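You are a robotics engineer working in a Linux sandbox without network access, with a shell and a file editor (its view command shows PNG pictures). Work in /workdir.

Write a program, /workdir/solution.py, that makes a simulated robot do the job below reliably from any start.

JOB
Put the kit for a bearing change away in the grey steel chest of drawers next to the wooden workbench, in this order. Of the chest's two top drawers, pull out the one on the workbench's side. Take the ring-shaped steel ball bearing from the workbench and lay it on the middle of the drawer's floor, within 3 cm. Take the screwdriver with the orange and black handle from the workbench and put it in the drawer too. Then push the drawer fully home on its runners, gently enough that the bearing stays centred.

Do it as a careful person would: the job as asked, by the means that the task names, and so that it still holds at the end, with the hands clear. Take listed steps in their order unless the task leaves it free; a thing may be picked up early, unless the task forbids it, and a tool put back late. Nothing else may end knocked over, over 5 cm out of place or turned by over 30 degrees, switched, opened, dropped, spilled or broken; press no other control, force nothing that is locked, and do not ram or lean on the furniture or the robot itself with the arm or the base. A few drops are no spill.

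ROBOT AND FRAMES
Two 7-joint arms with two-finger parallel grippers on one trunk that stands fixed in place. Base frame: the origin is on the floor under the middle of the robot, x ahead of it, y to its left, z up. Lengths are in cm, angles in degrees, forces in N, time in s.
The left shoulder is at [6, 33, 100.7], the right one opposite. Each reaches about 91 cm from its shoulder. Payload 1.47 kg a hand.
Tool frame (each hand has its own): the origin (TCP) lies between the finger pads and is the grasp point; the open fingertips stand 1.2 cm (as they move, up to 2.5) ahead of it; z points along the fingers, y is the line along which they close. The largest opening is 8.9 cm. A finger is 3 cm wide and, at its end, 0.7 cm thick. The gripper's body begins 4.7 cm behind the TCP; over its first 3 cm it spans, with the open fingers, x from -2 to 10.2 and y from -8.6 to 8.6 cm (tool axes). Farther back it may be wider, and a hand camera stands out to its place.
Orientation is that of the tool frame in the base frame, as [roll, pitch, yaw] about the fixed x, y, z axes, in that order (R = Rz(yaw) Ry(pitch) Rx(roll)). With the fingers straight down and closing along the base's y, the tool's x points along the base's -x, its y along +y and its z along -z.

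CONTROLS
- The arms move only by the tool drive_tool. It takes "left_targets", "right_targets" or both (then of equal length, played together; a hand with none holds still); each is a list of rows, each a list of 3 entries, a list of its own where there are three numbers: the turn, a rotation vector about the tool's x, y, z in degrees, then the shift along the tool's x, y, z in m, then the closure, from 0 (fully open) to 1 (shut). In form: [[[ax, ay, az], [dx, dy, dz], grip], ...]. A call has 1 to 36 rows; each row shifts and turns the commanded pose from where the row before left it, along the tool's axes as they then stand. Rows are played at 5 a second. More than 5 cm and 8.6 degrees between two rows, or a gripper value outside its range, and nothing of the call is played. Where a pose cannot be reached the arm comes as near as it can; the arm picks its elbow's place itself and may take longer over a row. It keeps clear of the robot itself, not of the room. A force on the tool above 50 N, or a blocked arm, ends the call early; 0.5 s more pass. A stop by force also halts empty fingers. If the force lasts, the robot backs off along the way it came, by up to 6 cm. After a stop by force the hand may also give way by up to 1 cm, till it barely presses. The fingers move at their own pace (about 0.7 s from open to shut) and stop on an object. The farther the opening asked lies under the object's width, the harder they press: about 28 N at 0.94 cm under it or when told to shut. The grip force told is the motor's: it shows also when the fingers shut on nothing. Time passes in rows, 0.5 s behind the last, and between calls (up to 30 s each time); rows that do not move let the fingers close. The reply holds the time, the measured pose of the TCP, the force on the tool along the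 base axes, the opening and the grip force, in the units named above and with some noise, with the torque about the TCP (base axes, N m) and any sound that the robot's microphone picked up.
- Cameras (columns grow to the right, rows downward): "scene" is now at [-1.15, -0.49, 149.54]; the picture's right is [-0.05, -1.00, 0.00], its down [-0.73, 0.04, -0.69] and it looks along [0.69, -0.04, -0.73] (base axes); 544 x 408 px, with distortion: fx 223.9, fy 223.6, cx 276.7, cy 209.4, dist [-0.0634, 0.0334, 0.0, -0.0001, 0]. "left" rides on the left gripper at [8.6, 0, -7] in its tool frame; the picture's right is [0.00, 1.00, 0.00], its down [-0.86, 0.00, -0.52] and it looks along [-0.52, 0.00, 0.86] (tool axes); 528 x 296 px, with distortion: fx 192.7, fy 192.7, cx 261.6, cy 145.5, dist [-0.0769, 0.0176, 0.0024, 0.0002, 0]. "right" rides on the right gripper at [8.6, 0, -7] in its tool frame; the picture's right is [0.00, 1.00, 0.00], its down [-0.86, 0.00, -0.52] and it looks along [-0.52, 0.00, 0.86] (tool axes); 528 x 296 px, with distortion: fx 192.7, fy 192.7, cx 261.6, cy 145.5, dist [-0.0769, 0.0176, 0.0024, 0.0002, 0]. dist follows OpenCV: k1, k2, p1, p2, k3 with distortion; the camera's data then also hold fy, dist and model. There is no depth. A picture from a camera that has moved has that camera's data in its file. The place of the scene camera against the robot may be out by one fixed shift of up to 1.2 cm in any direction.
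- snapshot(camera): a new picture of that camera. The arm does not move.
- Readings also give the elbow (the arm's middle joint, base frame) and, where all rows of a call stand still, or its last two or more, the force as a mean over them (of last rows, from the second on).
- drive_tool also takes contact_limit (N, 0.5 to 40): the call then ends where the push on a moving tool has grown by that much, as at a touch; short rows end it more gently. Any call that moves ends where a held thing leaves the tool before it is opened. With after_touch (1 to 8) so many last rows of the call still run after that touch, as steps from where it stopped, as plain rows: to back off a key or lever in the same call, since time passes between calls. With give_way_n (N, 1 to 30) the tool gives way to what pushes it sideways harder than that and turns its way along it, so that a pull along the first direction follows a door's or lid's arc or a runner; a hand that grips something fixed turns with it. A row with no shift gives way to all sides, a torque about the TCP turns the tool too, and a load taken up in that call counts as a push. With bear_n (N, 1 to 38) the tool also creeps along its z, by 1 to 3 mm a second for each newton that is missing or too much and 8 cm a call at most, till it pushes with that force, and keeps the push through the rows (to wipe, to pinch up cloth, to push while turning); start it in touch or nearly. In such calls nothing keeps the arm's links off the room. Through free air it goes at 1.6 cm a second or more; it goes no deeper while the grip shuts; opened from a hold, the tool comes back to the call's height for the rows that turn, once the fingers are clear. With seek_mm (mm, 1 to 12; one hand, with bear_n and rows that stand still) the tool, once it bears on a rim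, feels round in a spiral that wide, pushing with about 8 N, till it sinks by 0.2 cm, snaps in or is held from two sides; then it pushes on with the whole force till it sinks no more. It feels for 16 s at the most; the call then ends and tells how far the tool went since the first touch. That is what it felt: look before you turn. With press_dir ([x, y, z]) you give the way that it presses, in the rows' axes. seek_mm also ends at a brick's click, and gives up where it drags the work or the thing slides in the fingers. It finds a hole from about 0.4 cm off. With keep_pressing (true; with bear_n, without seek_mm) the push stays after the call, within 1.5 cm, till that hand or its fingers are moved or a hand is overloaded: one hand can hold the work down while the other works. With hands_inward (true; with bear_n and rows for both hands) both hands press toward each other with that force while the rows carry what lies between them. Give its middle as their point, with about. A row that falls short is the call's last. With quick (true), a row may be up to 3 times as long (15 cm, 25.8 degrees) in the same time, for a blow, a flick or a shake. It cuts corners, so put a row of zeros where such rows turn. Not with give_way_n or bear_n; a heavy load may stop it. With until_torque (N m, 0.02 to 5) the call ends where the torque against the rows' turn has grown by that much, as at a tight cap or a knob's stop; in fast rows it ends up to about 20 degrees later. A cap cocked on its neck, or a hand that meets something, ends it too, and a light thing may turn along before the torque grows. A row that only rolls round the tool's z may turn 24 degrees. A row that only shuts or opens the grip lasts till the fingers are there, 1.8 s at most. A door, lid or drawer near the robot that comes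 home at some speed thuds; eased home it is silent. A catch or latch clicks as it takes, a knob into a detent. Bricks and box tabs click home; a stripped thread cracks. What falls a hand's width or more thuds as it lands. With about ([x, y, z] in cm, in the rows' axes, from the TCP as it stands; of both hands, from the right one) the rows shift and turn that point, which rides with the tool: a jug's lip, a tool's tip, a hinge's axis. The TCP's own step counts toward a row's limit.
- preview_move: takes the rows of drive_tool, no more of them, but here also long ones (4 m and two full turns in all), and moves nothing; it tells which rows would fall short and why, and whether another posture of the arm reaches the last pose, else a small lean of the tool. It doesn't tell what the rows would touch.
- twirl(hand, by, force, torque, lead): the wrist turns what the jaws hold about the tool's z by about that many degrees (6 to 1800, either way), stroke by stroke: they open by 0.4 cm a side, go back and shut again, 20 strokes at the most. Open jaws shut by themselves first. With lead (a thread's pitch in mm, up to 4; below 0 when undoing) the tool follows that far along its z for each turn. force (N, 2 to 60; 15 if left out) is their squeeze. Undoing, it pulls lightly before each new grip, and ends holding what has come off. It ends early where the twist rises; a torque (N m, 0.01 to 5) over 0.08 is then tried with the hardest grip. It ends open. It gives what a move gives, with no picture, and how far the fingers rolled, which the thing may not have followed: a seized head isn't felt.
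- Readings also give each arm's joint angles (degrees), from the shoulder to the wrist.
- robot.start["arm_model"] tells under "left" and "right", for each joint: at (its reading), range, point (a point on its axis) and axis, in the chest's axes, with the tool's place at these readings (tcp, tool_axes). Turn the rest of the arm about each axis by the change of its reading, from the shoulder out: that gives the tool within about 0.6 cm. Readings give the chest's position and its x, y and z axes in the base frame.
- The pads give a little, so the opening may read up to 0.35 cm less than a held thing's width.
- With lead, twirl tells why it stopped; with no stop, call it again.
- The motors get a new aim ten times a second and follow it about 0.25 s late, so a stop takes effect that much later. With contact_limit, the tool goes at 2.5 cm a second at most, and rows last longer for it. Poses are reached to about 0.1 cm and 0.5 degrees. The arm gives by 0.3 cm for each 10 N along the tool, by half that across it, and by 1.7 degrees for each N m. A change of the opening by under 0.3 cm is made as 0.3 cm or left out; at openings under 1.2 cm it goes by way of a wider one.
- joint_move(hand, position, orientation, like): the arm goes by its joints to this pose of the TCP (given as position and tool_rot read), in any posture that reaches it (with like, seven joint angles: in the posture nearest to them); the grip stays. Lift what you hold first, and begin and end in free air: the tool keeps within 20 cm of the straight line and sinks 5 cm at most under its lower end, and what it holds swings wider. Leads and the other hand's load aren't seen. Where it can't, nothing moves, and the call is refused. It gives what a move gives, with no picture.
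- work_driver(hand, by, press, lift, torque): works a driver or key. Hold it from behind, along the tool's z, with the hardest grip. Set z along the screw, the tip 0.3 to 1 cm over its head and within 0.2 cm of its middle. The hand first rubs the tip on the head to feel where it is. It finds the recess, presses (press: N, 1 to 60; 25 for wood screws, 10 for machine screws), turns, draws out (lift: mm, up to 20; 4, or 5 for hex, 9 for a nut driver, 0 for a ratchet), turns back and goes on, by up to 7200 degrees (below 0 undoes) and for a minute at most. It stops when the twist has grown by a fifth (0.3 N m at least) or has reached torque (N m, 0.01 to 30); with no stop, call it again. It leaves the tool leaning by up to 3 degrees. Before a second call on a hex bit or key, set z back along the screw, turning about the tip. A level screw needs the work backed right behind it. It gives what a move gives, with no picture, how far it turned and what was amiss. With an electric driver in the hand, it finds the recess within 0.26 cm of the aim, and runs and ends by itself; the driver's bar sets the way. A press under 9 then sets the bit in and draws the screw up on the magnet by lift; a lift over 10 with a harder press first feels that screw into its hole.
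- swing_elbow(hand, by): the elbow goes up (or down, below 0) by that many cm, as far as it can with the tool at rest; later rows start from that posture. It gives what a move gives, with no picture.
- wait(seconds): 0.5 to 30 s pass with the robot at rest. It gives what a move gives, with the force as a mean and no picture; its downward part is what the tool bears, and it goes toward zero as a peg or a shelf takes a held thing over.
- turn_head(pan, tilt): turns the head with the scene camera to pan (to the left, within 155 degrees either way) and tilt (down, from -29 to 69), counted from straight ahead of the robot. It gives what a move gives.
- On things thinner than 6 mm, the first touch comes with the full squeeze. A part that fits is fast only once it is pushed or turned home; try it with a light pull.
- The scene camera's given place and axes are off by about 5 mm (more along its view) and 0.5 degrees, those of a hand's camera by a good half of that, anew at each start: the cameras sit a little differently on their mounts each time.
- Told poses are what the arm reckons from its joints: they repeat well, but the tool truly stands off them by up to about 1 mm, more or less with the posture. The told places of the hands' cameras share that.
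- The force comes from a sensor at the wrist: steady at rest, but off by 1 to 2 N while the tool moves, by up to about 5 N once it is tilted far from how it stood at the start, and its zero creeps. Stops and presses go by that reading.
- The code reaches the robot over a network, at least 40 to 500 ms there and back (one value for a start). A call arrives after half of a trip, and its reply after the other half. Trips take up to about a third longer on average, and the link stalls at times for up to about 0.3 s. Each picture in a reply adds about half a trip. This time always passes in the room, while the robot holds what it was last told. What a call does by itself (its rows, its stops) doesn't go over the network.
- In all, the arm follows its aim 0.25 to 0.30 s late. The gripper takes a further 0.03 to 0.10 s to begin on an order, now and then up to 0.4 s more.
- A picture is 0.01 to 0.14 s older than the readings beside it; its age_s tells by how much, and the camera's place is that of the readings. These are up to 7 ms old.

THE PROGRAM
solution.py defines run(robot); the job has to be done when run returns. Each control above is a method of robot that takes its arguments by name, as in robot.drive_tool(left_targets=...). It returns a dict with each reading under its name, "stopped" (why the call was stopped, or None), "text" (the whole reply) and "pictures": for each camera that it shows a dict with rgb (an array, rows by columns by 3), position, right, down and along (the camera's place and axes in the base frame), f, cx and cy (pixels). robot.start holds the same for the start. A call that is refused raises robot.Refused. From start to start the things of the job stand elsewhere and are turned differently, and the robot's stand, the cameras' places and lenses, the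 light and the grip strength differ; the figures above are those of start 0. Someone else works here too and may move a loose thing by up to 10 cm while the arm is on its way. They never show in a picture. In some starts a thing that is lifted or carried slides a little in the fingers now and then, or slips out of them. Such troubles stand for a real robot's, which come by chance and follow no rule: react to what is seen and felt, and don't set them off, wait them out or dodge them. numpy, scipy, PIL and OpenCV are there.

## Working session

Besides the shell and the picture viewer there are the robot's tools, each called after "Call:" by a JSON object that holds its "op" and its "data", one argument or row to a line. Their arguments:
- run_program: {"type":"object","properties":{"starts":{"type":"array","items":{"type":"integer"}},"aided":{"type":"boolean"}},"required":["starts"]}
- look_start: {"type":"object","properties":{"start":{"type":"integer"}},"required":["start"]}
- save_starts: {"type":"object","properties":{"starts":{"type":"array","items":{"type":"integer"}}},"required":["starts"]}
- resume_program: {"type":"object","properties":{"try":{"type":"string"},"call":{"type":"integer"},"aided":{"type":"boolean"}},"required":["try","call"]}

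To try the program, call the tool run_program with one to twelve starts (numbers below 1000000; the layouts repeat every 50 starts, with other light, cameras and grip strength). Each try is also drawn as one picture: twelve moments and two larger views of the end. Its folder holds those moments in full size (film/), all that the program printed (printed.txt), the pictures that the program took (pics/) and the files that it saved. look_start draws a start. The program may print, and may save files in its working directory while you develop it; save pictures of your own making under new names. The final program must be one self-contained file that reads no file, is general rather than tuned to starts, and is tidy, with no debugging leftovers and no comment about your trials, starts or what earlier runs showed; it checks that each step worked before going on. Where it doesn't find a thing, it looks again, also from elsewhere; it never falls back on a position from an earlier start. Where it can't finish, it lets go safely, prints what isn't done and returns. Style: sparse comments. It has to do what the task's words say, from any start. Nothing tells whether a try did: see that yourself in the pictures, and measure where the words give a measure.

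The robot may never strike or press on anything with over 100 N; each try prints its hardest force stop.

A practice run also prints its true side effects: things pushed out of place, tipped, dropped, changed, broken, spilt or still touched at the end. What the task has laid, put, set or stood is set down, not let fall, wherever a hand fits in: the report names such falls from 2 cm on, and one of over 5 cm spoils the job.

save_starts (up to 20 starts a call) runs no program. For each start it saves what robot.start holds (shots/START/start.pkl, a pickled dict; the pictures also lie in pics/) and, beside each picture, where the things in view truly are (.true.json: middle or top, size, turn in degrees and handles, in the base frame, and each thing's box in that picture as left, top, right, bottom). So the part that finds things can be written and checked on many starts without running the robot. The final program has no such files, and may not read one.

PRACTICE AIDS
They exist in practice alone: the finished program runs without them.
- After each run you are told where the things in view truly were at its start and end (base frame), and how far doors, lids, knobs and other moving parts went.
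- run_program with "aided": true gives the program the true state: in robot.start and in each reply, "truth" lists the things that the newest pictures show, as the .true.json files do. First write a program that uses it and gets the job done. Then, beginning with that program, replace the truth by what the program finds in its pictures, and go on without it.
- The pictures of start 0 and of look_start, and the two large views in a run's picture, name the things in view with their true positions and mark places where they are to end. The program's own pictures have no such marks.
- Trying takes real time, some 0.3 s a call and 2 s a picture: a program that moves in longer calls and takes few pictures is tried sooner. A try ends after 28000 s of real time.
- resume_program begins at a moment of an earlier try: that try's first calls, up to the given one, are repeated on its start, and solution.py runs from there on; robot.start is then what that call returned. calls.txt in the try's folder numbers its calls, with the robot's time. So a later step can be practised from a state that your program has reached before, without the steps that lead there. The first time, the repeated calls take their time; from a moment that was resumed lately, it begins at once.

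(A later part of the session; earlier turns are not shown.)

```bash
        self.extra = body if low is None else np.vstack([body, low])
        self.first_low = len(LINK_SPHERES) + len(body)
        self.other = arms[HANDS[1 - HANDS.index(hand)]].spheres(other_posture, hand_spheres(MAX_OPENING))

    def clearance(self, q):
        """Room left to the furniture and the robot, and to loose things."""
        centres, radii = self.arm.spheres(q, self.extra)
        links = len(LINK_SPHERES)
        loose = np.full(len(q), 9.0)
        if self.clutter is not None:
            loose = (self.clutter.distance(centres[:, links:]) - radii[links:]).min(-1)
        # Fingers and held things may touch the surface under them.
        centres[:, self.first_low:, 2] += radii[self.first_low:] + 2.5
        gaps = [self.site.distance(centres[:, BASE_SPHERES:]) - radii[BASE_SPHERES:]]
        outer, outer_radii = centres[:, FOREARM_SPHERE:], radii[FOREARM_SPHERE:]
        for near, near_radii in (self.other, (centres[:, :FOREARM_SPHERE - 6], radii[:FOREARM_SPHERE - 6])):
            squares = (np.sum(outer ** 2, -1)[..., None] + np.sum(near ** 2, -1)[..., None, :]
                       - 2 * outer @ transposed(near))
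            gaps.append((np.sqrt(np.maximum(squares, 0)) - near_radii).min(-1) - outer_radii + LINK_MARGIN)
        return np.min([gap.min(-1) for gap in gaps], 0), loose

    def rate(self, q):
        """How comfortable postures are: 0 at best, minus infinity if they are unsafe."""
        room, loose = self.clearance(q)
        slack = self.arm.slack(q)
        rating = (-0.5 * np.maximum(3 - room, 0) ** 2 - 4 * np.maximum(1.2 - loose, 0)
                  - 0.008 * np.maximum(22 - slack, 0) ** 2)
        return np.where((room > 0.3) & (slack > 3), rating, -np.inf)

    def trace(self, q, p, r):
        """Follows routes from the postures q; gives the postures at their ends and the worst rating on the way."""
        q, worst = np.array(q, float), np.zeros(len(q))
        for k in range(1, p.shape[1]):
            swing = Rotation.from_matrix(transposed(r[:, k - 1]) @ r[:, k]).as_rotvec()
            shift = p[:, k] - p[:, k - 1]
            steps = 1 + int(max(np.linalg.norm(shift, axis=-1).max() / 4, np.linalg.norm(swing, axis=-1).max() / 0.2))
            for t in np.arange(1, steps + 1) / steps:
                live = np.isfinite(worst)
                if not live.any():
                    return q, worst
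                aim = r[live, k - 1] @ Rotation.from_rotvec(t * swing[live]).as_matrix()
                q[live], miss = self.arm.follow(q[live], p[live, k - 1] + t * shift[live], aim)
                worst[live] = np.minimum(worst[live], np.where(miss < 0.3, self.rate(q[live]), -np.inf))
        return q, worst

    def from_here(self, q, routes, costs):
        """Plans for routes that begin at the posture q, the best first."""
        last, worst = self.trace(np.tile(q, (len(routes), 1)), *stack(routes))
        scores = worst - costs
        return [Plan(scores[k], self.hand, routes[k], q, last[k], k) for k in np.argsort(-scores) if worst[k] > -np.inf]

    def from_anywhere(self, routes, costs, near, key=-1, tries=150):
        """Plans with a free first posture, the best first; the posture is chosen at the pose `key` of the routes."""
        p, r = stack(routes)
        key %= p.shape[1]
        q, index = self.arm.postures(p[:, key], r[:, key], step=8)
        if not len(q):
            return []
        elbow = self.arm.forward(q)[2][:, 3, 2]
        prices = np.asarray(costs)[index] + 0.04 * np.maximum(115 - elbow, 0) + 0.004 * np.abs(q - near).max(-1)
        ratings = self.rate(q)
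        chosen = np.argsort(prices - ratings)[:tries]
        chosen = chosen[np.isfinite(ratings[chosen])]
        if not len(chosen):
            return []
        q, index = q[chosen], index[chosen]
        first, before = self.trace(q, p[index, key::-1], r[index, key::-1])
        last, after = self.trace(q, p[index, key:], r[index, key:])
        scores = np.minimum(ratings[chosen], np.minimum(before, after)) - prices[chosen]
        return [Plan(scores[k], self.hand, routes[index[k]], first[k], last[k], index[k])
                for k in np.argsort(-scores) if scores[k] > -np.inf]

    def sweep(self, postures):
        """The least room on a move by the joints through these postures."""
        t = np.linspace(0, 1, 25)[:, None]
        return self.clearance(np.vstack([a + t * (b - a) for a, b in zip(postures, postures[1:])]))[0].min()


def approach(pose, shoulder, height, follow_lean=1.0):
    """The way down to a working pose: from a high entry by a place to look from and one to check from."""
    p, r = pose
    back = -r[:, 2] / -r[2, 2]
    back[:2] *= follow_lean
    check, look = p + 3.5 * back, p + 10 * back
    entry = look + max(height - look[2], 0) * (back * [0.7, 0.7, 1])
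    away = (entry - shoulder) * [1, 1, 0]
    stretch = unit(away) * np.clip(np.linalg.norm(away) - 62, 0, 4)
    if p[2] > FRONT_TOP:
        look = look - stretch
    return [(entry - stretch, r), (look, r), (check, r), (p, r)]


def carry_route(start, descent, site, long_way):
    """From the pose `start` at carrying height round the front of the chest, then down `descent`."""
    (p0, r0), (p1, r1) = start, descent[0]
    yaw = wrap(azimuth(r1[:, 0]) - azimuth(r0[:, 0]))
    yaw -= 360 * np.sign(yaw) * long_way
    tilt = Rotation.from_matrix((turn("z", yaw) @ r0).T @ r1).as_rotvec()
    route = [start]
    for t in (0.25, 0.5, 0.75):
        p = p0 + t * (p1 - p0)
        p[2] = max(p[2], CARRY_HEIGHT)
        depth, across, _ = site.local(p)
        if across < site.bench_edge:
            p = p - max(depth - max(site.local(p1)[0], -4), 0) * site.inward
        route.append((p, turn("z", t * yaw) @ r0 @ Rotation.from_rotvec(t * tilt).as_matrix()))
    return route + descent


Target = namedtuple("Target", "place yaw cost")


def drawer_targets(kit, site, taken):
    """Places on the drawer's floor: the middle for the bearing, any that leaves it alone for the screwdriver."""
    if kit is BEARING:
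        return [Target(site.floor_middle(), site.yaw + yaw, 0.0) for yaw in range(0, 360, 15)]
    targets = []
    for depth in np.arange(8, 25, 4.0) - site.pulled:
        for across in (-10, -5, 0, 5, 10):
            for yaw in range(0, 360, 30):
                place = site.at(depth, across, FLOOR_HEIGHT)
                outline = kit.outline(place, site.yaw + yaw)
                apart = taken.distance(outline).min()
                if site.on_surface(outline, FLOOR_HEIGHT, 3.0).all() and apart > 8.5:
                    rolling = abs(np.sin(np.radians(yaw)))
                    targets.append(Target(place, site.yaw + yaw, 1.2 * rolling + 0.2 * max(11 - apart, 0)))
    return targets


def bench_targets(kit, site, clutter):
    """Free places near the bench's corner, where both hands can get at a thing."""
    targets = []
    for depth in (9, 15, 21):
        for across in (8, 14, 20):
            for yaw in range(0, 360, 45):
                place = site.at(site.bench_front + depth, site.bench_edge + across, BENCH_TOP)
                outline = kit.outline(place, site.yaw + yaw)
                if site.on_surface(outline, BENCH_TOP, 5.0).all() and clutter.distance(outline).min() > 5:
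                    targets.append(Target(place, site.yaw + yaw, 0.1 * across + 0.05 * depth))
    return targets


def handle_pose(site, pulled, tilt, lean, flip):
    """The grip on the handle's bar: slanting down toward the front, one finger behind the bar."""
    t, s = np.radians([tilt, lean])
    z = np.cos(s) * (np.sin(t) * site.inward - np.cos(t) * UP) - np.sin(s) * site.benchward
    y = flip * (np.cos(t) * site.inward + np.sin(t) * UP)
    bar = site.at(-pulled - BAR_STANDOFF, 0.05 * lean, BAR_HEIGHT)
    return bar - 0.8 * z, np.column_stack([np.cross(y, z), y, z])


def handle_approach(site, pulled, style):
    p, r = handle_pose(site, pulled, *style)
    near = p - 4.5 * r[:, 2]
    above = near + 13 * UP + min(max(pulled - 22, -2), 0) * site.inward
    entry = above + (ENTRY_HEIGHT - above[2]) * UP + np.clip(pulled - 15, -3, 8) * site.inward
    return [(entry, r), (above, r), (near, r), (p, r)]


E
cat > src/f_job.py <<'E'
# ---------------------------------------------------------------- driving the robot

class Body:
    """The robot's latest readings and the moves that the job is made of."""

    def __init__(self, robot):
        self.robot = robot
        self.readings = dict(robot.start)
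        self.arms = {hand: Arm(robot.start, hand) for hand in HANDS}
        self.aim = {hand: self.pose(hand) for hand in HANDS}
        self.closure = {hand: 1 - min(self.opening(hand) / MAX_OPENING, 1) for hand in HANDS}

    def call(self, control, **arguments):
        reply = getattr(self.robot, control)(**arguments)
        self.readings.update(reply)
        return reply

    def pose(self, hand):
        r = Rotation.from_euler("xyz", self.readings[hand + "_tool_rot"], degrees=True).as_matrix()
        return np.array(self.readings[hand + "_position"], float), r

    def joints(self, hand):
        return np.array(self.readings[hand + "_joint angles"], float)

    def opening(self, hand):
        return self.readings[hand + "_grip_width"]

    def force(self, hand):
        return np.array(self.readings[hand + "_wrist_force"], float)

    def look(self, camera):
        data = self.call("snapshot", camera=camera)["pictures"][camera]
        return Picture(data, self.opening(camera) if camera in HANDS else None)

    def move(self, hand, poses, speed=20.0, touch=None, rest=0):
        """Straight moves through poses at this speed (cm/s); False if a touch or anything else ended them."""
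        (p, r), rows = self.aim[hand], []
        for goal, goal_r in poses:
            swing = Rotation.from_matrix(r.T @ goal_r).as_rotvec(degrees=True)
            steps = 1 + int(max(np.linalg.norm(goal - p) / (speed / 5), np.linalg.norm(swing) / 8.4))
            step = Rotation.from_rotvec(swing / steps, degrees=True).as_matrix()
            for _ in range(steps):
                rows.append([(swing / steps).tolist(), (r.T @ (goal - p) / steps / 100).tolist(), self.closure[hand]])
                r = r @ step
            p = goal
        rows += [[[0.0] * 3, [0.0] * 3, self.closure[hand]]] * rest
        limit = {} if touch is None else {"contact_limit": touch}
        for k in range(0, len(rows), 36):
            if self.call("drive_tool", **{hand + "_targets": rows[k:k + 36]}, **limit)["stopped"]:
                self.aim[hand] = self.pose(hand)
                return False
        arrived = np.linalg.norm(self.pose(hand)[0] - p) < 2.0
        self.aim[hand] = (p, r) if arrived else self.pose(hand)
        return arrived

    def shift(self, hand, by, **how):
        p, r = self.aim[hand]
        return self.move(hand, [(p + by, r)], **how)

    def grip(self, hand, opening):
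        self.closure[hand] = float(np.clip(1 - opening / MAX_OPENING, 0, 1))
        self.move(hand, [], rest=3)

    def take_posture(self, hand, q):
        p, r = self.arms[hand].forward(q)[:2]
        try:
            self.call("joint_move", hand=hand, position=p.tolist(), like=q.tolist(),
                      orientation=Rotation.from_matrix(r).as_euler("xyz", degrees=True).tolist())
        except self.robot.Refused:
            return False
        arrived = np.linalg.norm(self.pose(hand)[0] - p) < 2.0
        self.aim[hand] = (p, r) if arrived else self.pose(hand)
        return arrived and np.abs(self.joints(hand) - q).max() < 25


# ---------------------------------------------------------------- the job

HANDLE_OPENING = 2.9
HEAD_VIEWS = ((0, 50), (-20, 48), (22, 58), (0, 68), (-40, 50), (45, 50), (0, 35))


class Job:
    def __init__(self, robot):
        self.body = Body(robot)
        self.site = None
        self.home = {hand: self.body.joints(hand) for hand in HANDS}
        self.way_out = {hand: [] for hand in HANDS}
        self.held = {}
        self.sighted, self.stowed = {}, {}
        self.label_offset = 0.0

    # -- getting about

    def planner(self, hand, opening, low=None, clutter=None):
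        return Planner(hand, self.body.arms, PARKED, self.site, opening, low, clutter)

    def withdraw(self, hand):
        """Back along the way the hand came in, and up to where it may swing freely."""
        way, self.way_out[hand] = self.way_out[hand], []
        if way:
            self.body.move(hand, way)
        rise = ENTRY_HEIGHT - self.body.pose(hand)[0][2]
        if rise > 1.5:
            self.body.shift(hand, rise * UP, touch=None if way else 15)

    def swing_to(self, hand, q):
        self.withdraw(hand)
        here = self.body.joints(hand)
        if np.abs(here - q).max() < 2:
            return
        raised = (here + q) / 2 + [0, -15, 0, -10, 0, 10, 0]
        ways = [[q], [raised, q], [self.home[hand], q]]
        if self.site is not None:
            planner = self.planner(hand, MAX_OPENING, finger_spheres(MAX_OPENING))
            ways.sort(key=lambda way: -min(planner.sweep([here] + way), 3))
        for way in ways:
            if all(self.body.take_posture(hand, posture) for posture in way):
                return
        raise Trouble(f"the {hand} arm cannot get into position")

    def park(self, *hands):
        for hand in hands or HANDS:
            self.swing_to(hand, PARKED)

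    def enter(self, plan):
        self.park(HANDS[1 - HANDS.index(plan.hand)])
        self.swing_to(plan.hand, plan.first)

    def go_down(self, hand, poses, **how):
        """Moves on along a route and remembers the way back."""
        for pose in poses:
            self.way_out[hand].insert(0, self.body.aim[hand])
            if not self.body.move(hand, [pose], **how):
                return False
        return True

    # -- looking

    def head_pictures(self):
        self.park()
        for pan, tilt in HEAD_VIEWS:
            self.body.call("turn_head", pan=pan, tilt=tilt)
            self.body.call("wait", seconds=0.5)
            yield self.body.look("scene")

    def hand_picture(self, place, facings, leans=(0,)):
        """A picture from whichever hand can best hold its camera at this place; None if neither can."""
        routes = [[(place, downward(facing, lean))] for facing in facings for lean in leans]
        costs = [0.02 * abs(wrap(facing - facings[0])) + 0.02 * abs(lean) for facing in facings for lean in leans]
        plans = [plan for hand in HANDS for plan in self.planner(hand, MAX_OPENING, finger_spheres(MAX_OPENING))
                 .from_anywhere(routes, costs, self.body.joints(hand))[:1]]
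        if not plans:
            return None
        plan = max(plans, key=lambda plan: plan.score)
        self.enter(plan)
        self.body.grip(plan.hand, MAX_OPENING)
        return self.body.look(plan.hand)

    def survey(self):
        for picture in self.head_pictures():
            self.site = next(filter(None, (Site.beside_bench(picture, front) for front in find_chest(picture))), None)
            if self.site is not None:
                break
        else:
            raise Trouble("the chest of drawers next to the workbench was not found")
        site = self.site
        for kit in (BEARING, SCREWDRIVER):
            self.sighted[kit] = self.spot(kit, picture, [BENCH_TOP]), picture
        for depth, across in ((-15, -10), (-17, 0), (-12, -18), (-20, -10)):
            near = self.hand_picture(site.at(depth, across, ENTRY_HEIGHT), site.yaw + np.array([180, 160, 200, 140, 220]))
            front = near and refine_chest(near, site.pose())
            if front is not None:
                site.set_pose(front)
                self.label_offset = label_travel(picture, site) or 0.0
                return
        raise Trouble("the drawer's front was not made out from close by")

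    def spot(self, kit, picture, heights, near=None, radius=16.0):
        """The best sighting of the thing on these surfaces, or None."""
        found = []
        for height in heights:
            if near is None:
                grid = level_grid((0, -100), (110, 100), height, 0.3)
            else:
                grid = level_grid(near - radius, near + radius, height, 0.2)
            inside = self.site.on_surface(grid, height, -1.5) & np.isfinite(picture.sample(picture.light, grid))
            inside &= np.min([np.linalg.norm(grid - arm.shoulder, axis=-1) for arm in self.body.arms.values()], 0) < 95
            found.append(kit.find(picture, grid, inside) if inside.any() else None)
        return max(filter(None, found), key=lambda sighting: sighting.score, default=None)

    def search(self, kit):
        """Looks everywhere with the head, then with the hands; gives the sighting and its picture."""
        site = self.site

        def hand_pictures():
            spots = [site.at(10 - site.pulled, 0, ENTRY_HEIGHT)]
            spots += [site.at(site.bench_front + depth, site.bench_edge + across, ENTRY_HEIGHT + 9)
                      for across in (12, 40) for depth in (12, 35)]
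            for place in spots:
                yield self.hand_picture(place, site.yaw + np.arange(180, 540, 30), (0, 15, -15))

        for pictures in (self.head_pictures(), hand_pictures()):
            for picture in filter(None, pictures):
                sighting = self.spot(kit, picture, [BENCH_TOP, FLOOR_HEIGHT, CHEST_TOP, PLATE_TOP])
                if sighting:
                    return sighting, picture
        raise Trouble(f"the {kit.name} was not found")

    def drawer_travel_seen(self):
        self.park()
        for pan, tilt in ((20, 58), (0, 50), (35, 65)):
            self.body.call("turn_head", pan=pan, tilt=tilt)
            self.body.call("wait", seconds=0.5)
            travel = label_travel(self.body.look("scene"), self.site)
            if travel is not None:
                return travel - self.label_offset
        return None

    # -- the drawer

    def plan_slide(self, goal):
        """A hand and a grip on the handle with which the drawer can be slid to `goal`."""
        site = self.site
        styles = [(tilt, lean, flip) for tilt in (40, 48) for lean in range(-30, 31, 10) for flip in (1, -1)]
        costs = [0.05 * (tilt - 40) + 0.015 * abs(lean) for tilt, lean, _ in styles]
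        routes = [handle_approach(site, site.pulled, style) + handle_approach(site, goal, style)[::-1] for style in styles]
        now, site.pulled = site.pulled, 0.0
        plans = [plan for hand in HANDS for plan in self.planner(hand, HANDLE_OPENING).from_anywhere(
            routes, costs, self.body.joints(hand), key=3 if goal > now else 4)[:1]]
        site.pulled = now
        plan = max(plans, key=lambda plan: plan.score, default=None)
        return plan and plan._replace(tag=styles[plan.tag])

    def take_handle(self, plan):
        body, site, hand = self.body, self.site, plan.hand
        self.enter(plan)
        body.grip(hand, HANDLE_OPENING)
        if not self.go_down(hand, plan.route[1:3]):
            return False
        p, r = plan.route[3]
        if site.pulled == 0:
            # The upper fingertip feels for the shut drawer's face, which fixes its depth.
            if self.go_down(hand, [(p - 1.2 * r[:, 2], r)], touch=6) and not body.move(
                    hand, [(p + 2.2 * r[:, 2], r)], speed=1.0, touch=4):
                toward = np.abs(site.inward @ r)
                corner = toward @ [1.5, HANDLE_OPENING / 2 + 0.7, tip_length(HANDLE_OPENING)]
                error = site.local(body.pose(hand)[0])[0] + corner
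                if abs(error) < 1.1:
                    site.origin = site.origin + error * site.inward
            body.move(hand, [handle_pose(site, 0, *plan.tag)], speed=2.5)
        else:
            self.go_down(hand, [(p, r)], touch=8)
        body.grip(hand, 0)
        return self.holds_bar(hand)

    def holds_bar(self, hand):
        return abs(self.body.opening(hand) - BAR_DIAMETER) < 0.45

    def let_go_of_handle(self, hand, style):
        self.body.move(hand, [self.body.pose(hand)]) if np.linalg.norm(self.body.force(hand)) > 60 else None
        self.body.grip(hand, HANDLE_OPENING)
        self.way_out[hand] = handle_approach(self.site, self.site.pulled, style)[-2::-1]
        self.withdraw(hand)

    def slide(self, hand, by, speed, idle):
        """Moves the held drawer outward by so much; gives way across the runners. False if the hold is lost."""
        body, site = self.body, self.site
        start = body.pose(hand)[0]
        side_force = (body.force(hand) - idle) @ site.benchward
        relief = 0.015 * side_force * site.benchward if abs(side_force) > 5 else 0
        free = body.shift(hand, relief - by * site.inward, speed=speed)
        if self.holds_bar(hand):
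            site.pulled += (start - body.pose(hand)[0]) @ site.inward
        return free and self.holds_bar(hand)

    def open_drawer(self):
        body, site = self.body, self.site
        for _ in range(4):
            goal = site.room_to_pull()
            while (plan := self.plan_slide(goal)) is None:
                goal -= 1.0
                if goal < FLOOR_MIDDLE - 3:
                    raise Trouble("no arm can pull the drawer out")
            hand, idle = plan.hand, None
            if self.take_handle(plan):
                idle = body.force(hand)
                free = site.pulled > 0 or self.slide(hand, 2.5, 1.5, idle)
                while free and goal - site.pulled > 0.3:
                    left = goal - site.pulled
                    free = self.slide(hand, left if left < 3 else min(left - 2, 8), 2.5 if left < 3 else 7.0, idle)
            self.let_go_of_handle(hand, plan.tag)
            seen = self.drawer_travel_seen()
            print('DBG open', hand, plan.tag, round(plan.score, 1), 'goal', round(goal, 1), 'pulled', round(site.pulled, 2), 'seen', seen)
            if seen is not None and abs(seen - site.pulled) > 2.5:
                site.pulled = seen if seen > 1.5 else 0.0
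            if site.pulled > goal - 2:
                return
        raise Trouble("the drawer did not come out")

    def close_drawer(self):
        body, site = self.body, self.site
        for _ in range(4):
            plan = self.plan_slide(0.0)
            if plan is None:
                raise Trouble("no arm can push the drawer home")
            hand, home = plan.hand, False
            if self.take_handle(plan):
                idle, free = body.force(hand), True
                while free and site.pulled > 3:
                    free = self.slide(hand, -min(site.pulled - 2.5, 8), 5.0, idle)
                free = free and self.slide(hand, -site.pulled, 1.2, idle)
                for _ in range(12):
                    push = (idle - body.force(hand)) @ site.inward
                    print('DBG push', round(push, 1), round(site.pulled, 2))
                    home = free and site.pulled < 0.2 and push > 12
                    if home or not free or push > 40:
                        break
                    free = self.slide(hand, -0.15, 1.0, idle)
                body.shift(hand, -0.015 * max(push - 3, 0) * site.inward, speed=2.0)
            self.let_go_of_handle(hand, plan.tag)
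            seen = self.drawer_travel_seen()
            print('DBG close', hand, plan.tag, round(plan.score, 1), 'pulled', round(site.pulled, 2), 'seen', seen, home)
            if home and (seen is None or seen < 1.5):
                return
            if seen is not None and abs(seen - site.pulled) > 2.5:
                site.pulled = max(seen, 0.1)
        raise Trouble("the drawer did not go fully home")

    # -- the kit

    def clutter_round(self, kit, sighting, picture):
        if sighting.place[2] == BENCH_TOP:
            return bench_clutter(picture, self.site, kit.outline(sighting.place, sighting.yaw))
        return self.drawer_clutter(kit)

    def drawer_clutter(self, kit):
        others = [other.outline(s.place, s.yaw) for other, s in self.stowed.items() if other is not kit]
        return Clutter(np.vstack(others) if others else [], FLOOR_HEIGHT + TOOLS_HEIGHT)

    def pick_routes(self, kit, hand, style, sighting):
        yaws = np.arange(0, 360, 15.0) if kit.is_round else [sighting.yaw]
        shoulder = self.body.arms[hand].shoulder
        choices = [(yaw, roll) for yaw in yaws for roll in kit.rolls]
        routes = [approach(kit.grasp(sighting.place, yaw, style, roll), shoulder, ENTRY_HEIGHT) for yaw, roll in choices]
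        return routes, np.array([0.0015 * style.lean ** 2 + 0.008 * roll ** 2 for _, roll in choices])

    def place_routes(self, kit, hand, style, targets):
        shoulder = self.body.arms[hand].shoulder
        choices = [(target, roll, follow) for target in targets for roll in kit.rolls[:1] for follow in (1.0, 0.6)]
        routes = [approach(kit.grasp(target.place, target.yaw, style, roll), shoulder, CARRY_HEIGHT, follow)
                  for target, roll, follow in choices]
        return routes, np.array([target.cost + 0.005 * roll ** 2 for target, roll, _ in choices])

    def carrier(self, kit, hand, style, clutter):
        return self.planner(hand, kit.opening, np.vstack([finger_spheres(kit.opening), kit.held_spheres(style)]), clutter)

    def plan_carry(self, kit, hand, style, q, placings, clutter):
        """Straight moves from the posture q that end with one of the placings."""
        start = self.body.arms[hand].forward(q)[:2]
        lifted = start[0] - start[1][:, 2] / -start[1][2, 2] * min(max(CARRY_HEIGHT - start[0][2], 0), 10)
        risen = lifted + max(CARRY_HEIGHT - lifted[2], 0) * UP
        choices = [(route, cost, long_way) for route, cost in placings for long_way in (0, 1)]
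        routes = [[start, (lifted, start[1])] + carry_route((risen, start[1]), route, self.site, long_way)
                  for route, _, long_way in choices]
        costs = [cost + 0.15 * sum(Rotation.from_matrix(a[1].T @ b[1]).magnitude() for a, b in zip(route, route[1:]))
                 for route, (_, cost, _) in zip(routes, choices)]
        return next(iter(self.carrier(kit, hand, style, clutter).from_here(q, routes, np.array(costs))), None)

    def plan_transfer(self, kit, sighting, clutter, targets, target_clutter):
        """The best hand and style to take the thing and put it on one of the targets: (pick, style, placings)."""
        options = []
        for hand in HANDS:
            picker = self.planner(hand, kit.opening, finger_spheres(kit.opening), clutter)
            for style in kit.styles:
                picks = picker.from_anywhere(*self.pick_routes(kit, hand, style, sighting), self.body.joints(hand))
                if picks and targets:
                    options.append((picks, style))
        best, best_score = None, -np.inf
        for picks, style in sorted(options, key=lambda option: -option[0][0].score):
            hand = picks[0].hand
            if picks[0].score - 0.5 < best_score:
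                break
            routes, costs = self.place_routes(kit, hand, style, targets)
            places = self.carrier(kit, hand, style, target_clutter).from_anywhere(routes, costs, picks[0].last, tries=300)
            if not places or picks[0].score + places[0].score + 0.5 < best_score:
                continue
            placings = [(routes[k], costs[k]) for k in list(dict.fromkeys(plan.tag for plan in places))[:12]]
            tried = []
            for pick in picks:
                if len(tried) == 4 or pick.score + places[0].score + 0.5 < best_score:
                    break
                if all(np.abs(pick.last - q).max() > 35 for q in tried):
                    tried.append(pick.last)
                    carry = self.plan_carry(kit, hand, style, pick.last, placings, target_clutter)
                    score = pick.score + (carry.score if carry else places[0].score - 5)
                    if score > best_score:
                        best, best_score = (pick, style, placings, places[0], carry), score
        return best, best_score

    def take(self, kit, sighting, pick, style):
        """Goes for the thing, looking twice more on the way. Gives None when it is held, else where to try next."""
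        body, hand = self.body, pick.hand
        self.enter(pick)
        body.grip(hand, kit.opening)
        route = pick.route
        rotation = route[-1][1]
        roll = np.degrees(np.arcsin(-rotation[2, 1]))
        for stage in (1, 2):
            if not self.go_down(hand, [route[stage]], rest=2):
                return None, None
            picture = body.look(hand)
            seen = self.spot(kit, picture, [sighting.place[2]], sighting.place)
            print('DBG look', kit.name, stage, seen)
            if seen is None:
                return None, None
            if kit.is_round:
                seen = seen._replace(yaw=azimuth(rotation[:, 0]))
            elif np.linalg.norm(seen.place - sighting.place) < 3 and abs(wrap(seen.yaw - sighting.yaw)) > 160:
                seen = seen._replace(yaw=seen.yaw + 180)
            if np.linalg.norm(seen.place - sighting.place) > (4.5, 2.0)[stage - 1]:
                return seen, picture
            sighting = seen
            route = approach(kit.grasp(seen.place, seen.yaw, style, roll), body.arms[hand].shoulder, ENTRY_HEIGHT)
            planner = self.planner(hand, kit.opening, finger_spheres(kit.opening))
            if not planner.from_here(body.joints(hand), [[body.aim[hand]] + route[2:]], np.zeros(1)):
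                return seen, picture
        body.move(hand, [route[2]], speed=8)
        if not self.go_down(hand, [route[3]], touch=5) and body.pose(hand)[0][2] > route[3][0][2] + 0.4:
            print('DBG touched', body.pose(hand)[0] - route[3][0])
            return None, None
        body.grip(hand, 0)
        print('DBG grip', body.opening(hand), body.force(hand))
        if not kit.is_held(body.opening(hand)):
            body.grip(hand, kit.opening)
            return None, None
        self.held[hand] = kit
        return sighting, picture

    def put_down(self, kit, hand, descent):
        """Lowers the held thing along the last poses of a route until it rests, and lets go. False if it was lost."""
        body = self.body
        p, r = descent[-1]
        self.way_out[hand] = descent[-2::-1]
        if not body.move(hand, [(p + 1.2 * UP, r)], touch=8) and not kit.is_held(body.opening(hand)):
            return False
        for limit in (4, 10):
            body.move(hand, [(p - 1.0 * UP, r)], speed=1.5, touch=limit)
            if body.pose(hand)[0][2] < p[2] + 0.8:
                break
        print('DBG set', body.pose(hand)[0] - p, body.opening(hand), body.force(hand))
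        kept = kit.is_held(body.opening(hand))
        body.grip(hand, kit.opening)
        del self.held[hand]
        return kept

    def carry(self, kit, hand, style, placings, fallback, clutter):
        """Takes the held thing to one of the placings; gives the last poses of the way, or None if it slipped out."""
        body = self.body
        plan = self.plan_carry(kit, hand, style, body.joints(hand), placings, clutter)
        print('DBG carry', plan and round(plan.score, 1))
        if plan is None:
            self.swing_to(hand, fallback.first)
            plan = fallback
        self.way_out[hand] = []
        arrived = body.move(hand, plan.route[1:-3], speed=18)
        if arrived and kit.is_held(body.opening(hand)):
            self.way_out[hand] = plan.route[-3:-5:-1]
            arrived = body.move(hand, plan.route[-3:-1], speed=15)
        if not kit.is_held(body.opening(hand)):
            print('DBG lost', body.readings['text'][:300])
            del self.held[hand]
            return None
        if not arrived:
            raise Trouble(f"the way with the {kit.name} is blocked")
        return plan.route[-4:]

    def stow(self, kit):
        body, site = self.body, self.site
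        sighting, picture = self.sighted[kit]
        for _ in range(10):
            if sighting is None:
                sighting, picture = self.search(kit)
            clutter, taken = self.clutter_round(kit, sighting, picture), self.drawer_clutter(kit)
            transfer, score = self.plan_transfer(kit, sighting, clutter, drawer_targets(kit, site, taken), taken)
            into_drawer = transfer is not None
            if not into_drawer:
                taken = clutter
                transfer, score = self.plan_transfer(kit, sighting, clutter, bench_targets(kit, site, clutter), clutter)
                if transfer is None:
                    raise Trouble(f"the {kit.name} lies out of reach")
            pick, style, placings, fallback, _ = transfer
            hand = pick.hand
            print('DBG plan', kit.name, sighting, hand, style, into_drawer, round(pick.score, 1), round(score, 1))
            sighting, picture = self.take(kit, sighting, pick, style)
            if hand not in self.held:
                continue
            sighting = None
            descent = self.carry(kit, hand, style, placings, fallback, taken)
            if descent is None or not self.put_down(kit, hand, descent):
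                continue
            body.move(hand, self.way_out[hand][:2], speed=10, rest=2)
            self.way_out[hand] = self.way_out[hand][2:]
            picture = body.look(hand)
            height = FLOOR_HEIGHT if into_drawer else BENCH_TOP
            sighting = self.spot(kit, picture, [height], descent[-1][0])
            print('DBG placed', sighting, site.floor_middle())
            if sighting is None:
                sighting, picture = self.search(kit)
            if self.is_stowed(kit, sighting):
                self.stowed[kit] = sighting
                return
        raise Trouble(f"the {kit.name} could not be put in its place")

    def is_stowed(self, kit, sighting):
        if sighting.place[2] != FLOOR_HEIGHT:
            return False
        return kit is not BEARING or np.linalg.norm(sighting.place - self.site.floor_middle()) < 1.6

    def let_go(self):
        for hand in HANDS:
            self.withdraw(hand)


def run(robot):
    job = Job(robot)
    steps = [("find the drawer", job.survey), ("pull the drawer out", job.open_drawer),
             ("lay the bearing on the middle of its floor", lambda: job.stow(BEARING)),
             ("put the screwdriver in", lambda: job.stow(SCREWDRIVER)), ("push the drawer home", job.close_drawer)]
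    for k, (_, step) in enumerate(steps):
        try:
            step()
        except (Trouble, robot.Refused) as reason:
            print(f"Stopped: {reason}. Not done: {'; '.join(name for name, _ in steps[k:])}.")
            job.let_go()
            return
    print("Done: the bearing and the screwdriver are in the drawer, and it is shut.")
E
cat > build.sh <<'E'
#!/bin/bash
cd /workdir; cat src/[a-f]_*.py > dev/sol.py
E
chmod +x build.sh; ./build.sh
cat > dev/t_plan.py <<'E'
from sol import *; from geo import start,pickle
from t_chest import true_pose,T
import time,sys
np.set_printoptions(precision=0,suppress=True,linewidth=200)
class R:
    Refused=Exception
    def __init__(s,n): s.start=start(n)
def setup(s):
    j=Job(R(s)); j.site=site=Site(true_pose(s),-1); site.bench_front=-25.5; site.bench_edge=26.5
    for h in HANDS: j.body.readings[h+'_joint angles']=PARKED
    return j,site
def plan_all(s,db=(0,0),dw=(0,0),dy=0):
    j,site=setup(s); t=time.time(); goal=site.room_to_pull()
    while (p:=j.plan_slide(goal)) is None and goal>15: goal-=1
    out=f'{s:2d} pull {goal:.1f} '+(f'{p.hand[0]} {p.tag} {p.score:.1f}' if p else 'NONE'); site.pulled=goal
    for kit,pl,yaw in((BEARING,np.add(T[s]['ball bearing']['centre'][:2],db),0),(SCREWDRIVER,np.add(T[s]['cross screwdriver']['handles'][0][:2],dw),T[s]['cross screwdriver']['yaw']+dy)):
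        sg=Sighting(np.array([*pl,90.]),yaw,1); taken=j.drawer_clutter(kit)
        tr,sc=j.plan_transfer(kit,sg,None,drawer_targets(kit,site,taken),taken)
        if tr is None:
            cl=Clutter([],93); tr,sc=j.plan_transfer(kit,sg,None,bench_targets(kit,site,cl),cl); out+=' RELAY'
        if tr is None: out+=' | NONE'
        else:
            pick,style,_,pl0,carry=tr; r=pick.route[-1][1]
            out+=f' | {pick.hand[0]} {tuple(style)} roll {np.degrees(np.arcsin(-r[2,1])):.0f} pick {pick.score:.1f} place {pl0.score:.1f} carry {carry and round(carry.score,1)}'
            if carry and kit is SCREWDRIVER: out+=f' at {site.local(carry.route[-1][0])[:2]+[goal,0]} {wrap(azimuth(carry.route[-1][1][:,0])-style.flip-site.yaw):.0f}'
        j.stowed[BEARING]=Sighting(site.floor_middle(),0,1)
    print(out,f'{time.time()-t:.0f}s',flush=True)
if __name__=='__main__':
    for s in map(int,sys.argv[1:]): plan_all(s)
E
cd dev; export OMP_NUM_THREADS=1 OPENBLAS_NUM_THREADS=1; python3 -c "
from sol import *; from geo import start
from t_chest import true_pose
for h in HANDS: print(np.round(Arm(start(0),h).forward(PARKED)[0]))
for s in (0,1,3,8,12,13,17,22,27,40):
    p=Picture(start(s)['pictures']['scene']); x=Site.beside_bench(p,true_pose(s)); print(s,x and (x.side,x.bench_front,x.bench_edge),end='; ')
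"; echo; python3 t_plan.py 0 3 12 22 27 45
```

```text
[ 36.  46. 120.]
[ 36. -46. 120.]
0 (-1, np.float64(-23.0), np.float64(31.5)); 1 (-1, np.float64(-24.5), np.float64(30.0)); 3 (-1, np.float64(-24.0), np.float64(30.0)); 8 (-1, np.float64(-23.5), np.float64(30.5)); 12 (-1, np.float64(5.0), np.float64(29.0)); 13 (-1, np.float64(-24.0), np.float64(30.5)); 17 (-1, np.float64(-22.5), np.float64(30.0)); 22 None; 27 (-1, np.float64(-24.5), np.float64(31.0)); 40 (-1, np.float64(-23.0), np.float64(29.5)); 
 0 pull 32.5 r (40, 20, -1) -2.7 | r (0, 0) roll -0 pick -0.3 place -0.7 carry -0.0 | r (13, 0) roll -0 pick -0.7 place -1.4 carry -1.1 at [16. 10.] 120 2s
 3 pull 27.5 r (40, 30, -1) -3.7 | r (10, 0) roll -0 pick -0.4 place -1.1 carry -0.4 | r (0, 0) roll -0 pick -0.3 place -1.5 carry -1.1 at [16. 10.] 120 3s
12 pull 21.5 l (40, 0, 1) -0.5 | r (30, 0) roll -0 pick -1.7 place -1.5 carry -1.4 | r (26, 0) roll -0 pick -1.6 place -1.3 carry -1.1 at [16.  9.] 120 2s
22 pull 32.5 r (40, 20, 1) -1.5 | l (-10, 0) roll -0 pick -0.6 place -0.2 carry -0.0 | r (0, 0) roll -0 pick -0.5 place -1.5 carry -1.2 at [16. 10.] 120 2s
27 pull 32.5 l (40, -30, 1) -2.4 | l (0, 0) roll -0 pick -0.4 place -0.2 carry -0.0 RELAY | r (0, 0) roll -0 pick -0.3 place -1.6 carry -1.5 at [16. 34.] 0 3s
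45 pull 21.5 l (40, 0, 1) -0.5 | r (30, 0) roll -0 pick -1.7 place -1.4 carry -1.4 | r (-26, 0) roll -18 pick -4.2 place -3.4 carry -3.4 at [12.  0.] -60 2s
```

```bash
cd /workdir && ls -la . src dev runs && cat build.sh && wc -l src/*.py
```

```text
.:
total 48
drwxr-xr-x  8 agent agent 4096 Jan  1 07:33 .
drwxr-xr-x 22 root  root  4096 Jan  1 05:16 ..
-rwxr-xr-x  1 agent agent   57 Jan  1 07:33 build.sh
drwxr-xr-x  2 agent agent 4096 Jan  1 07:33 dev
drwxr-xr-x  2 agent agent 4096 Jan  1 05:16 pics
drwxr-xr-x  5 agent agent 4096 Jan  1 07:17 runs
drwxr-xr-x 52 agent agent 4096 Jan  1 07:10 shots
-rw-r--r--  1 agent agent 5059 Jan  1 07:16 solution.py
drwxr-xr-x  2 agent agent 4096 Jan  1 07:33 src
drwxr-xr-x  3 agent agent 4096 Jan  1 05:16 start0

dev:
total 9472
drwxr-xr-x 2 agent agent    4096 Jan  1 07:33 .
drwxr-xr-x 8 agent agent    4096 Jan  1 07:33 ..
-rw-r--r-- 1 agent agent    1921 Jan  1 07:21 armfit.py
-rw-r--r-- 1 agent agent    2024 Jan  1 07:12 geo.py
-rw-r--r-- 1 agent agent    1196 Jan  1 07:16 kin.py
-rw-r--r-- 1 agent agent    2200 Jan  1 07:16 lib0.py
-rw-r--r-- 1 agent agent 1885285 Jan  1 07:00 m0.png
-rw-r--r-- 1 agent agent 1787626 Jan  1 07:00 m1.png
-rw-r--r-- 1 agent agent 1885293 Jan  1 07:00 m2.png
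-rw-r--r-- 1 agent agent 1745737 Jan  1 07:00 m3.png
-rw-r--r-- 1 agent agent 1742201 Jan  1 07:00 m4.png
-rw-r--r-- 1 agent agent     266 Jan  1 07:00 mont.py
-rw-r--r-- 1 agent agent   64265 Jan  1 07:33 sol.py
-rw-r--r-- 1 agent agent     919 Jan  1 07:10 summ.py
-rw-r--r-- 1 agent agent  487243 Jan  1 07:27 t.png
-rw-r--r-- 1 agent agent     786 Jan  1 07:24 t_chest.py
-rw-r--r-- 1 agent agent    1809 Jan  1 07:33 t_plan.py
-rw-r--r-- 1 agent agent    1043 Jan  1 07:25 t_things.py
-rw-r--r-- 1 agent agent   36917 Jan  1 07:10 truth.pkl

runs:
total 20
drwxr-xr-x 5 agent agent 4096 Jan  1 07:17 .
drwxr-xr-x 8 agent agent 4096 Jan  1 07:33 ..
drwxr-xr-x 3 agent agent 4096 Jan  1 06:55 002_start1
drwxr-xr-x 4 agent agent 4096 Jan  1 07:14 006_start0
drwxr-xr-x 4 agent agent 4096 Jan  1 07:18 007_start0

src:
total 80
drwxr-xr-x 2 agent agent  4096 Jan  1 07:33 .
drwxr-xr-x 8 agent agent  4096 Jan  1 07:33 ..
-rw-r--r-- 1 agent agent  2627 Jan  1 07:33 a_head.py
-rw-r--r-- 1 agent agent  6594 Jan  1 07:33 b_arm.py
-rw-r--r-- 1 agent agent 11652 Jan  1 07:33 c_vision.py
-rw-r--r-- 1 agent agent  7992 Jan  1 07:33 d_site.py
-rw-r--r-- 1 agent agent  8882 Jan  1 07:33 e_plan.py
-rw-r--r-- 1 agent agent 26518 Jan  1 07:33 f_job.py
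#!/bin/bash
cd /workdir; cat src/[a-f]_*.py > dev/sol.py
   90 src/a_head.py
  118 src/b_arm.py
  220 src/c_vision.py
  161 src/d_site.py
  177 src/e_plan.py
  536 src/f_job.py
 1302 total
```

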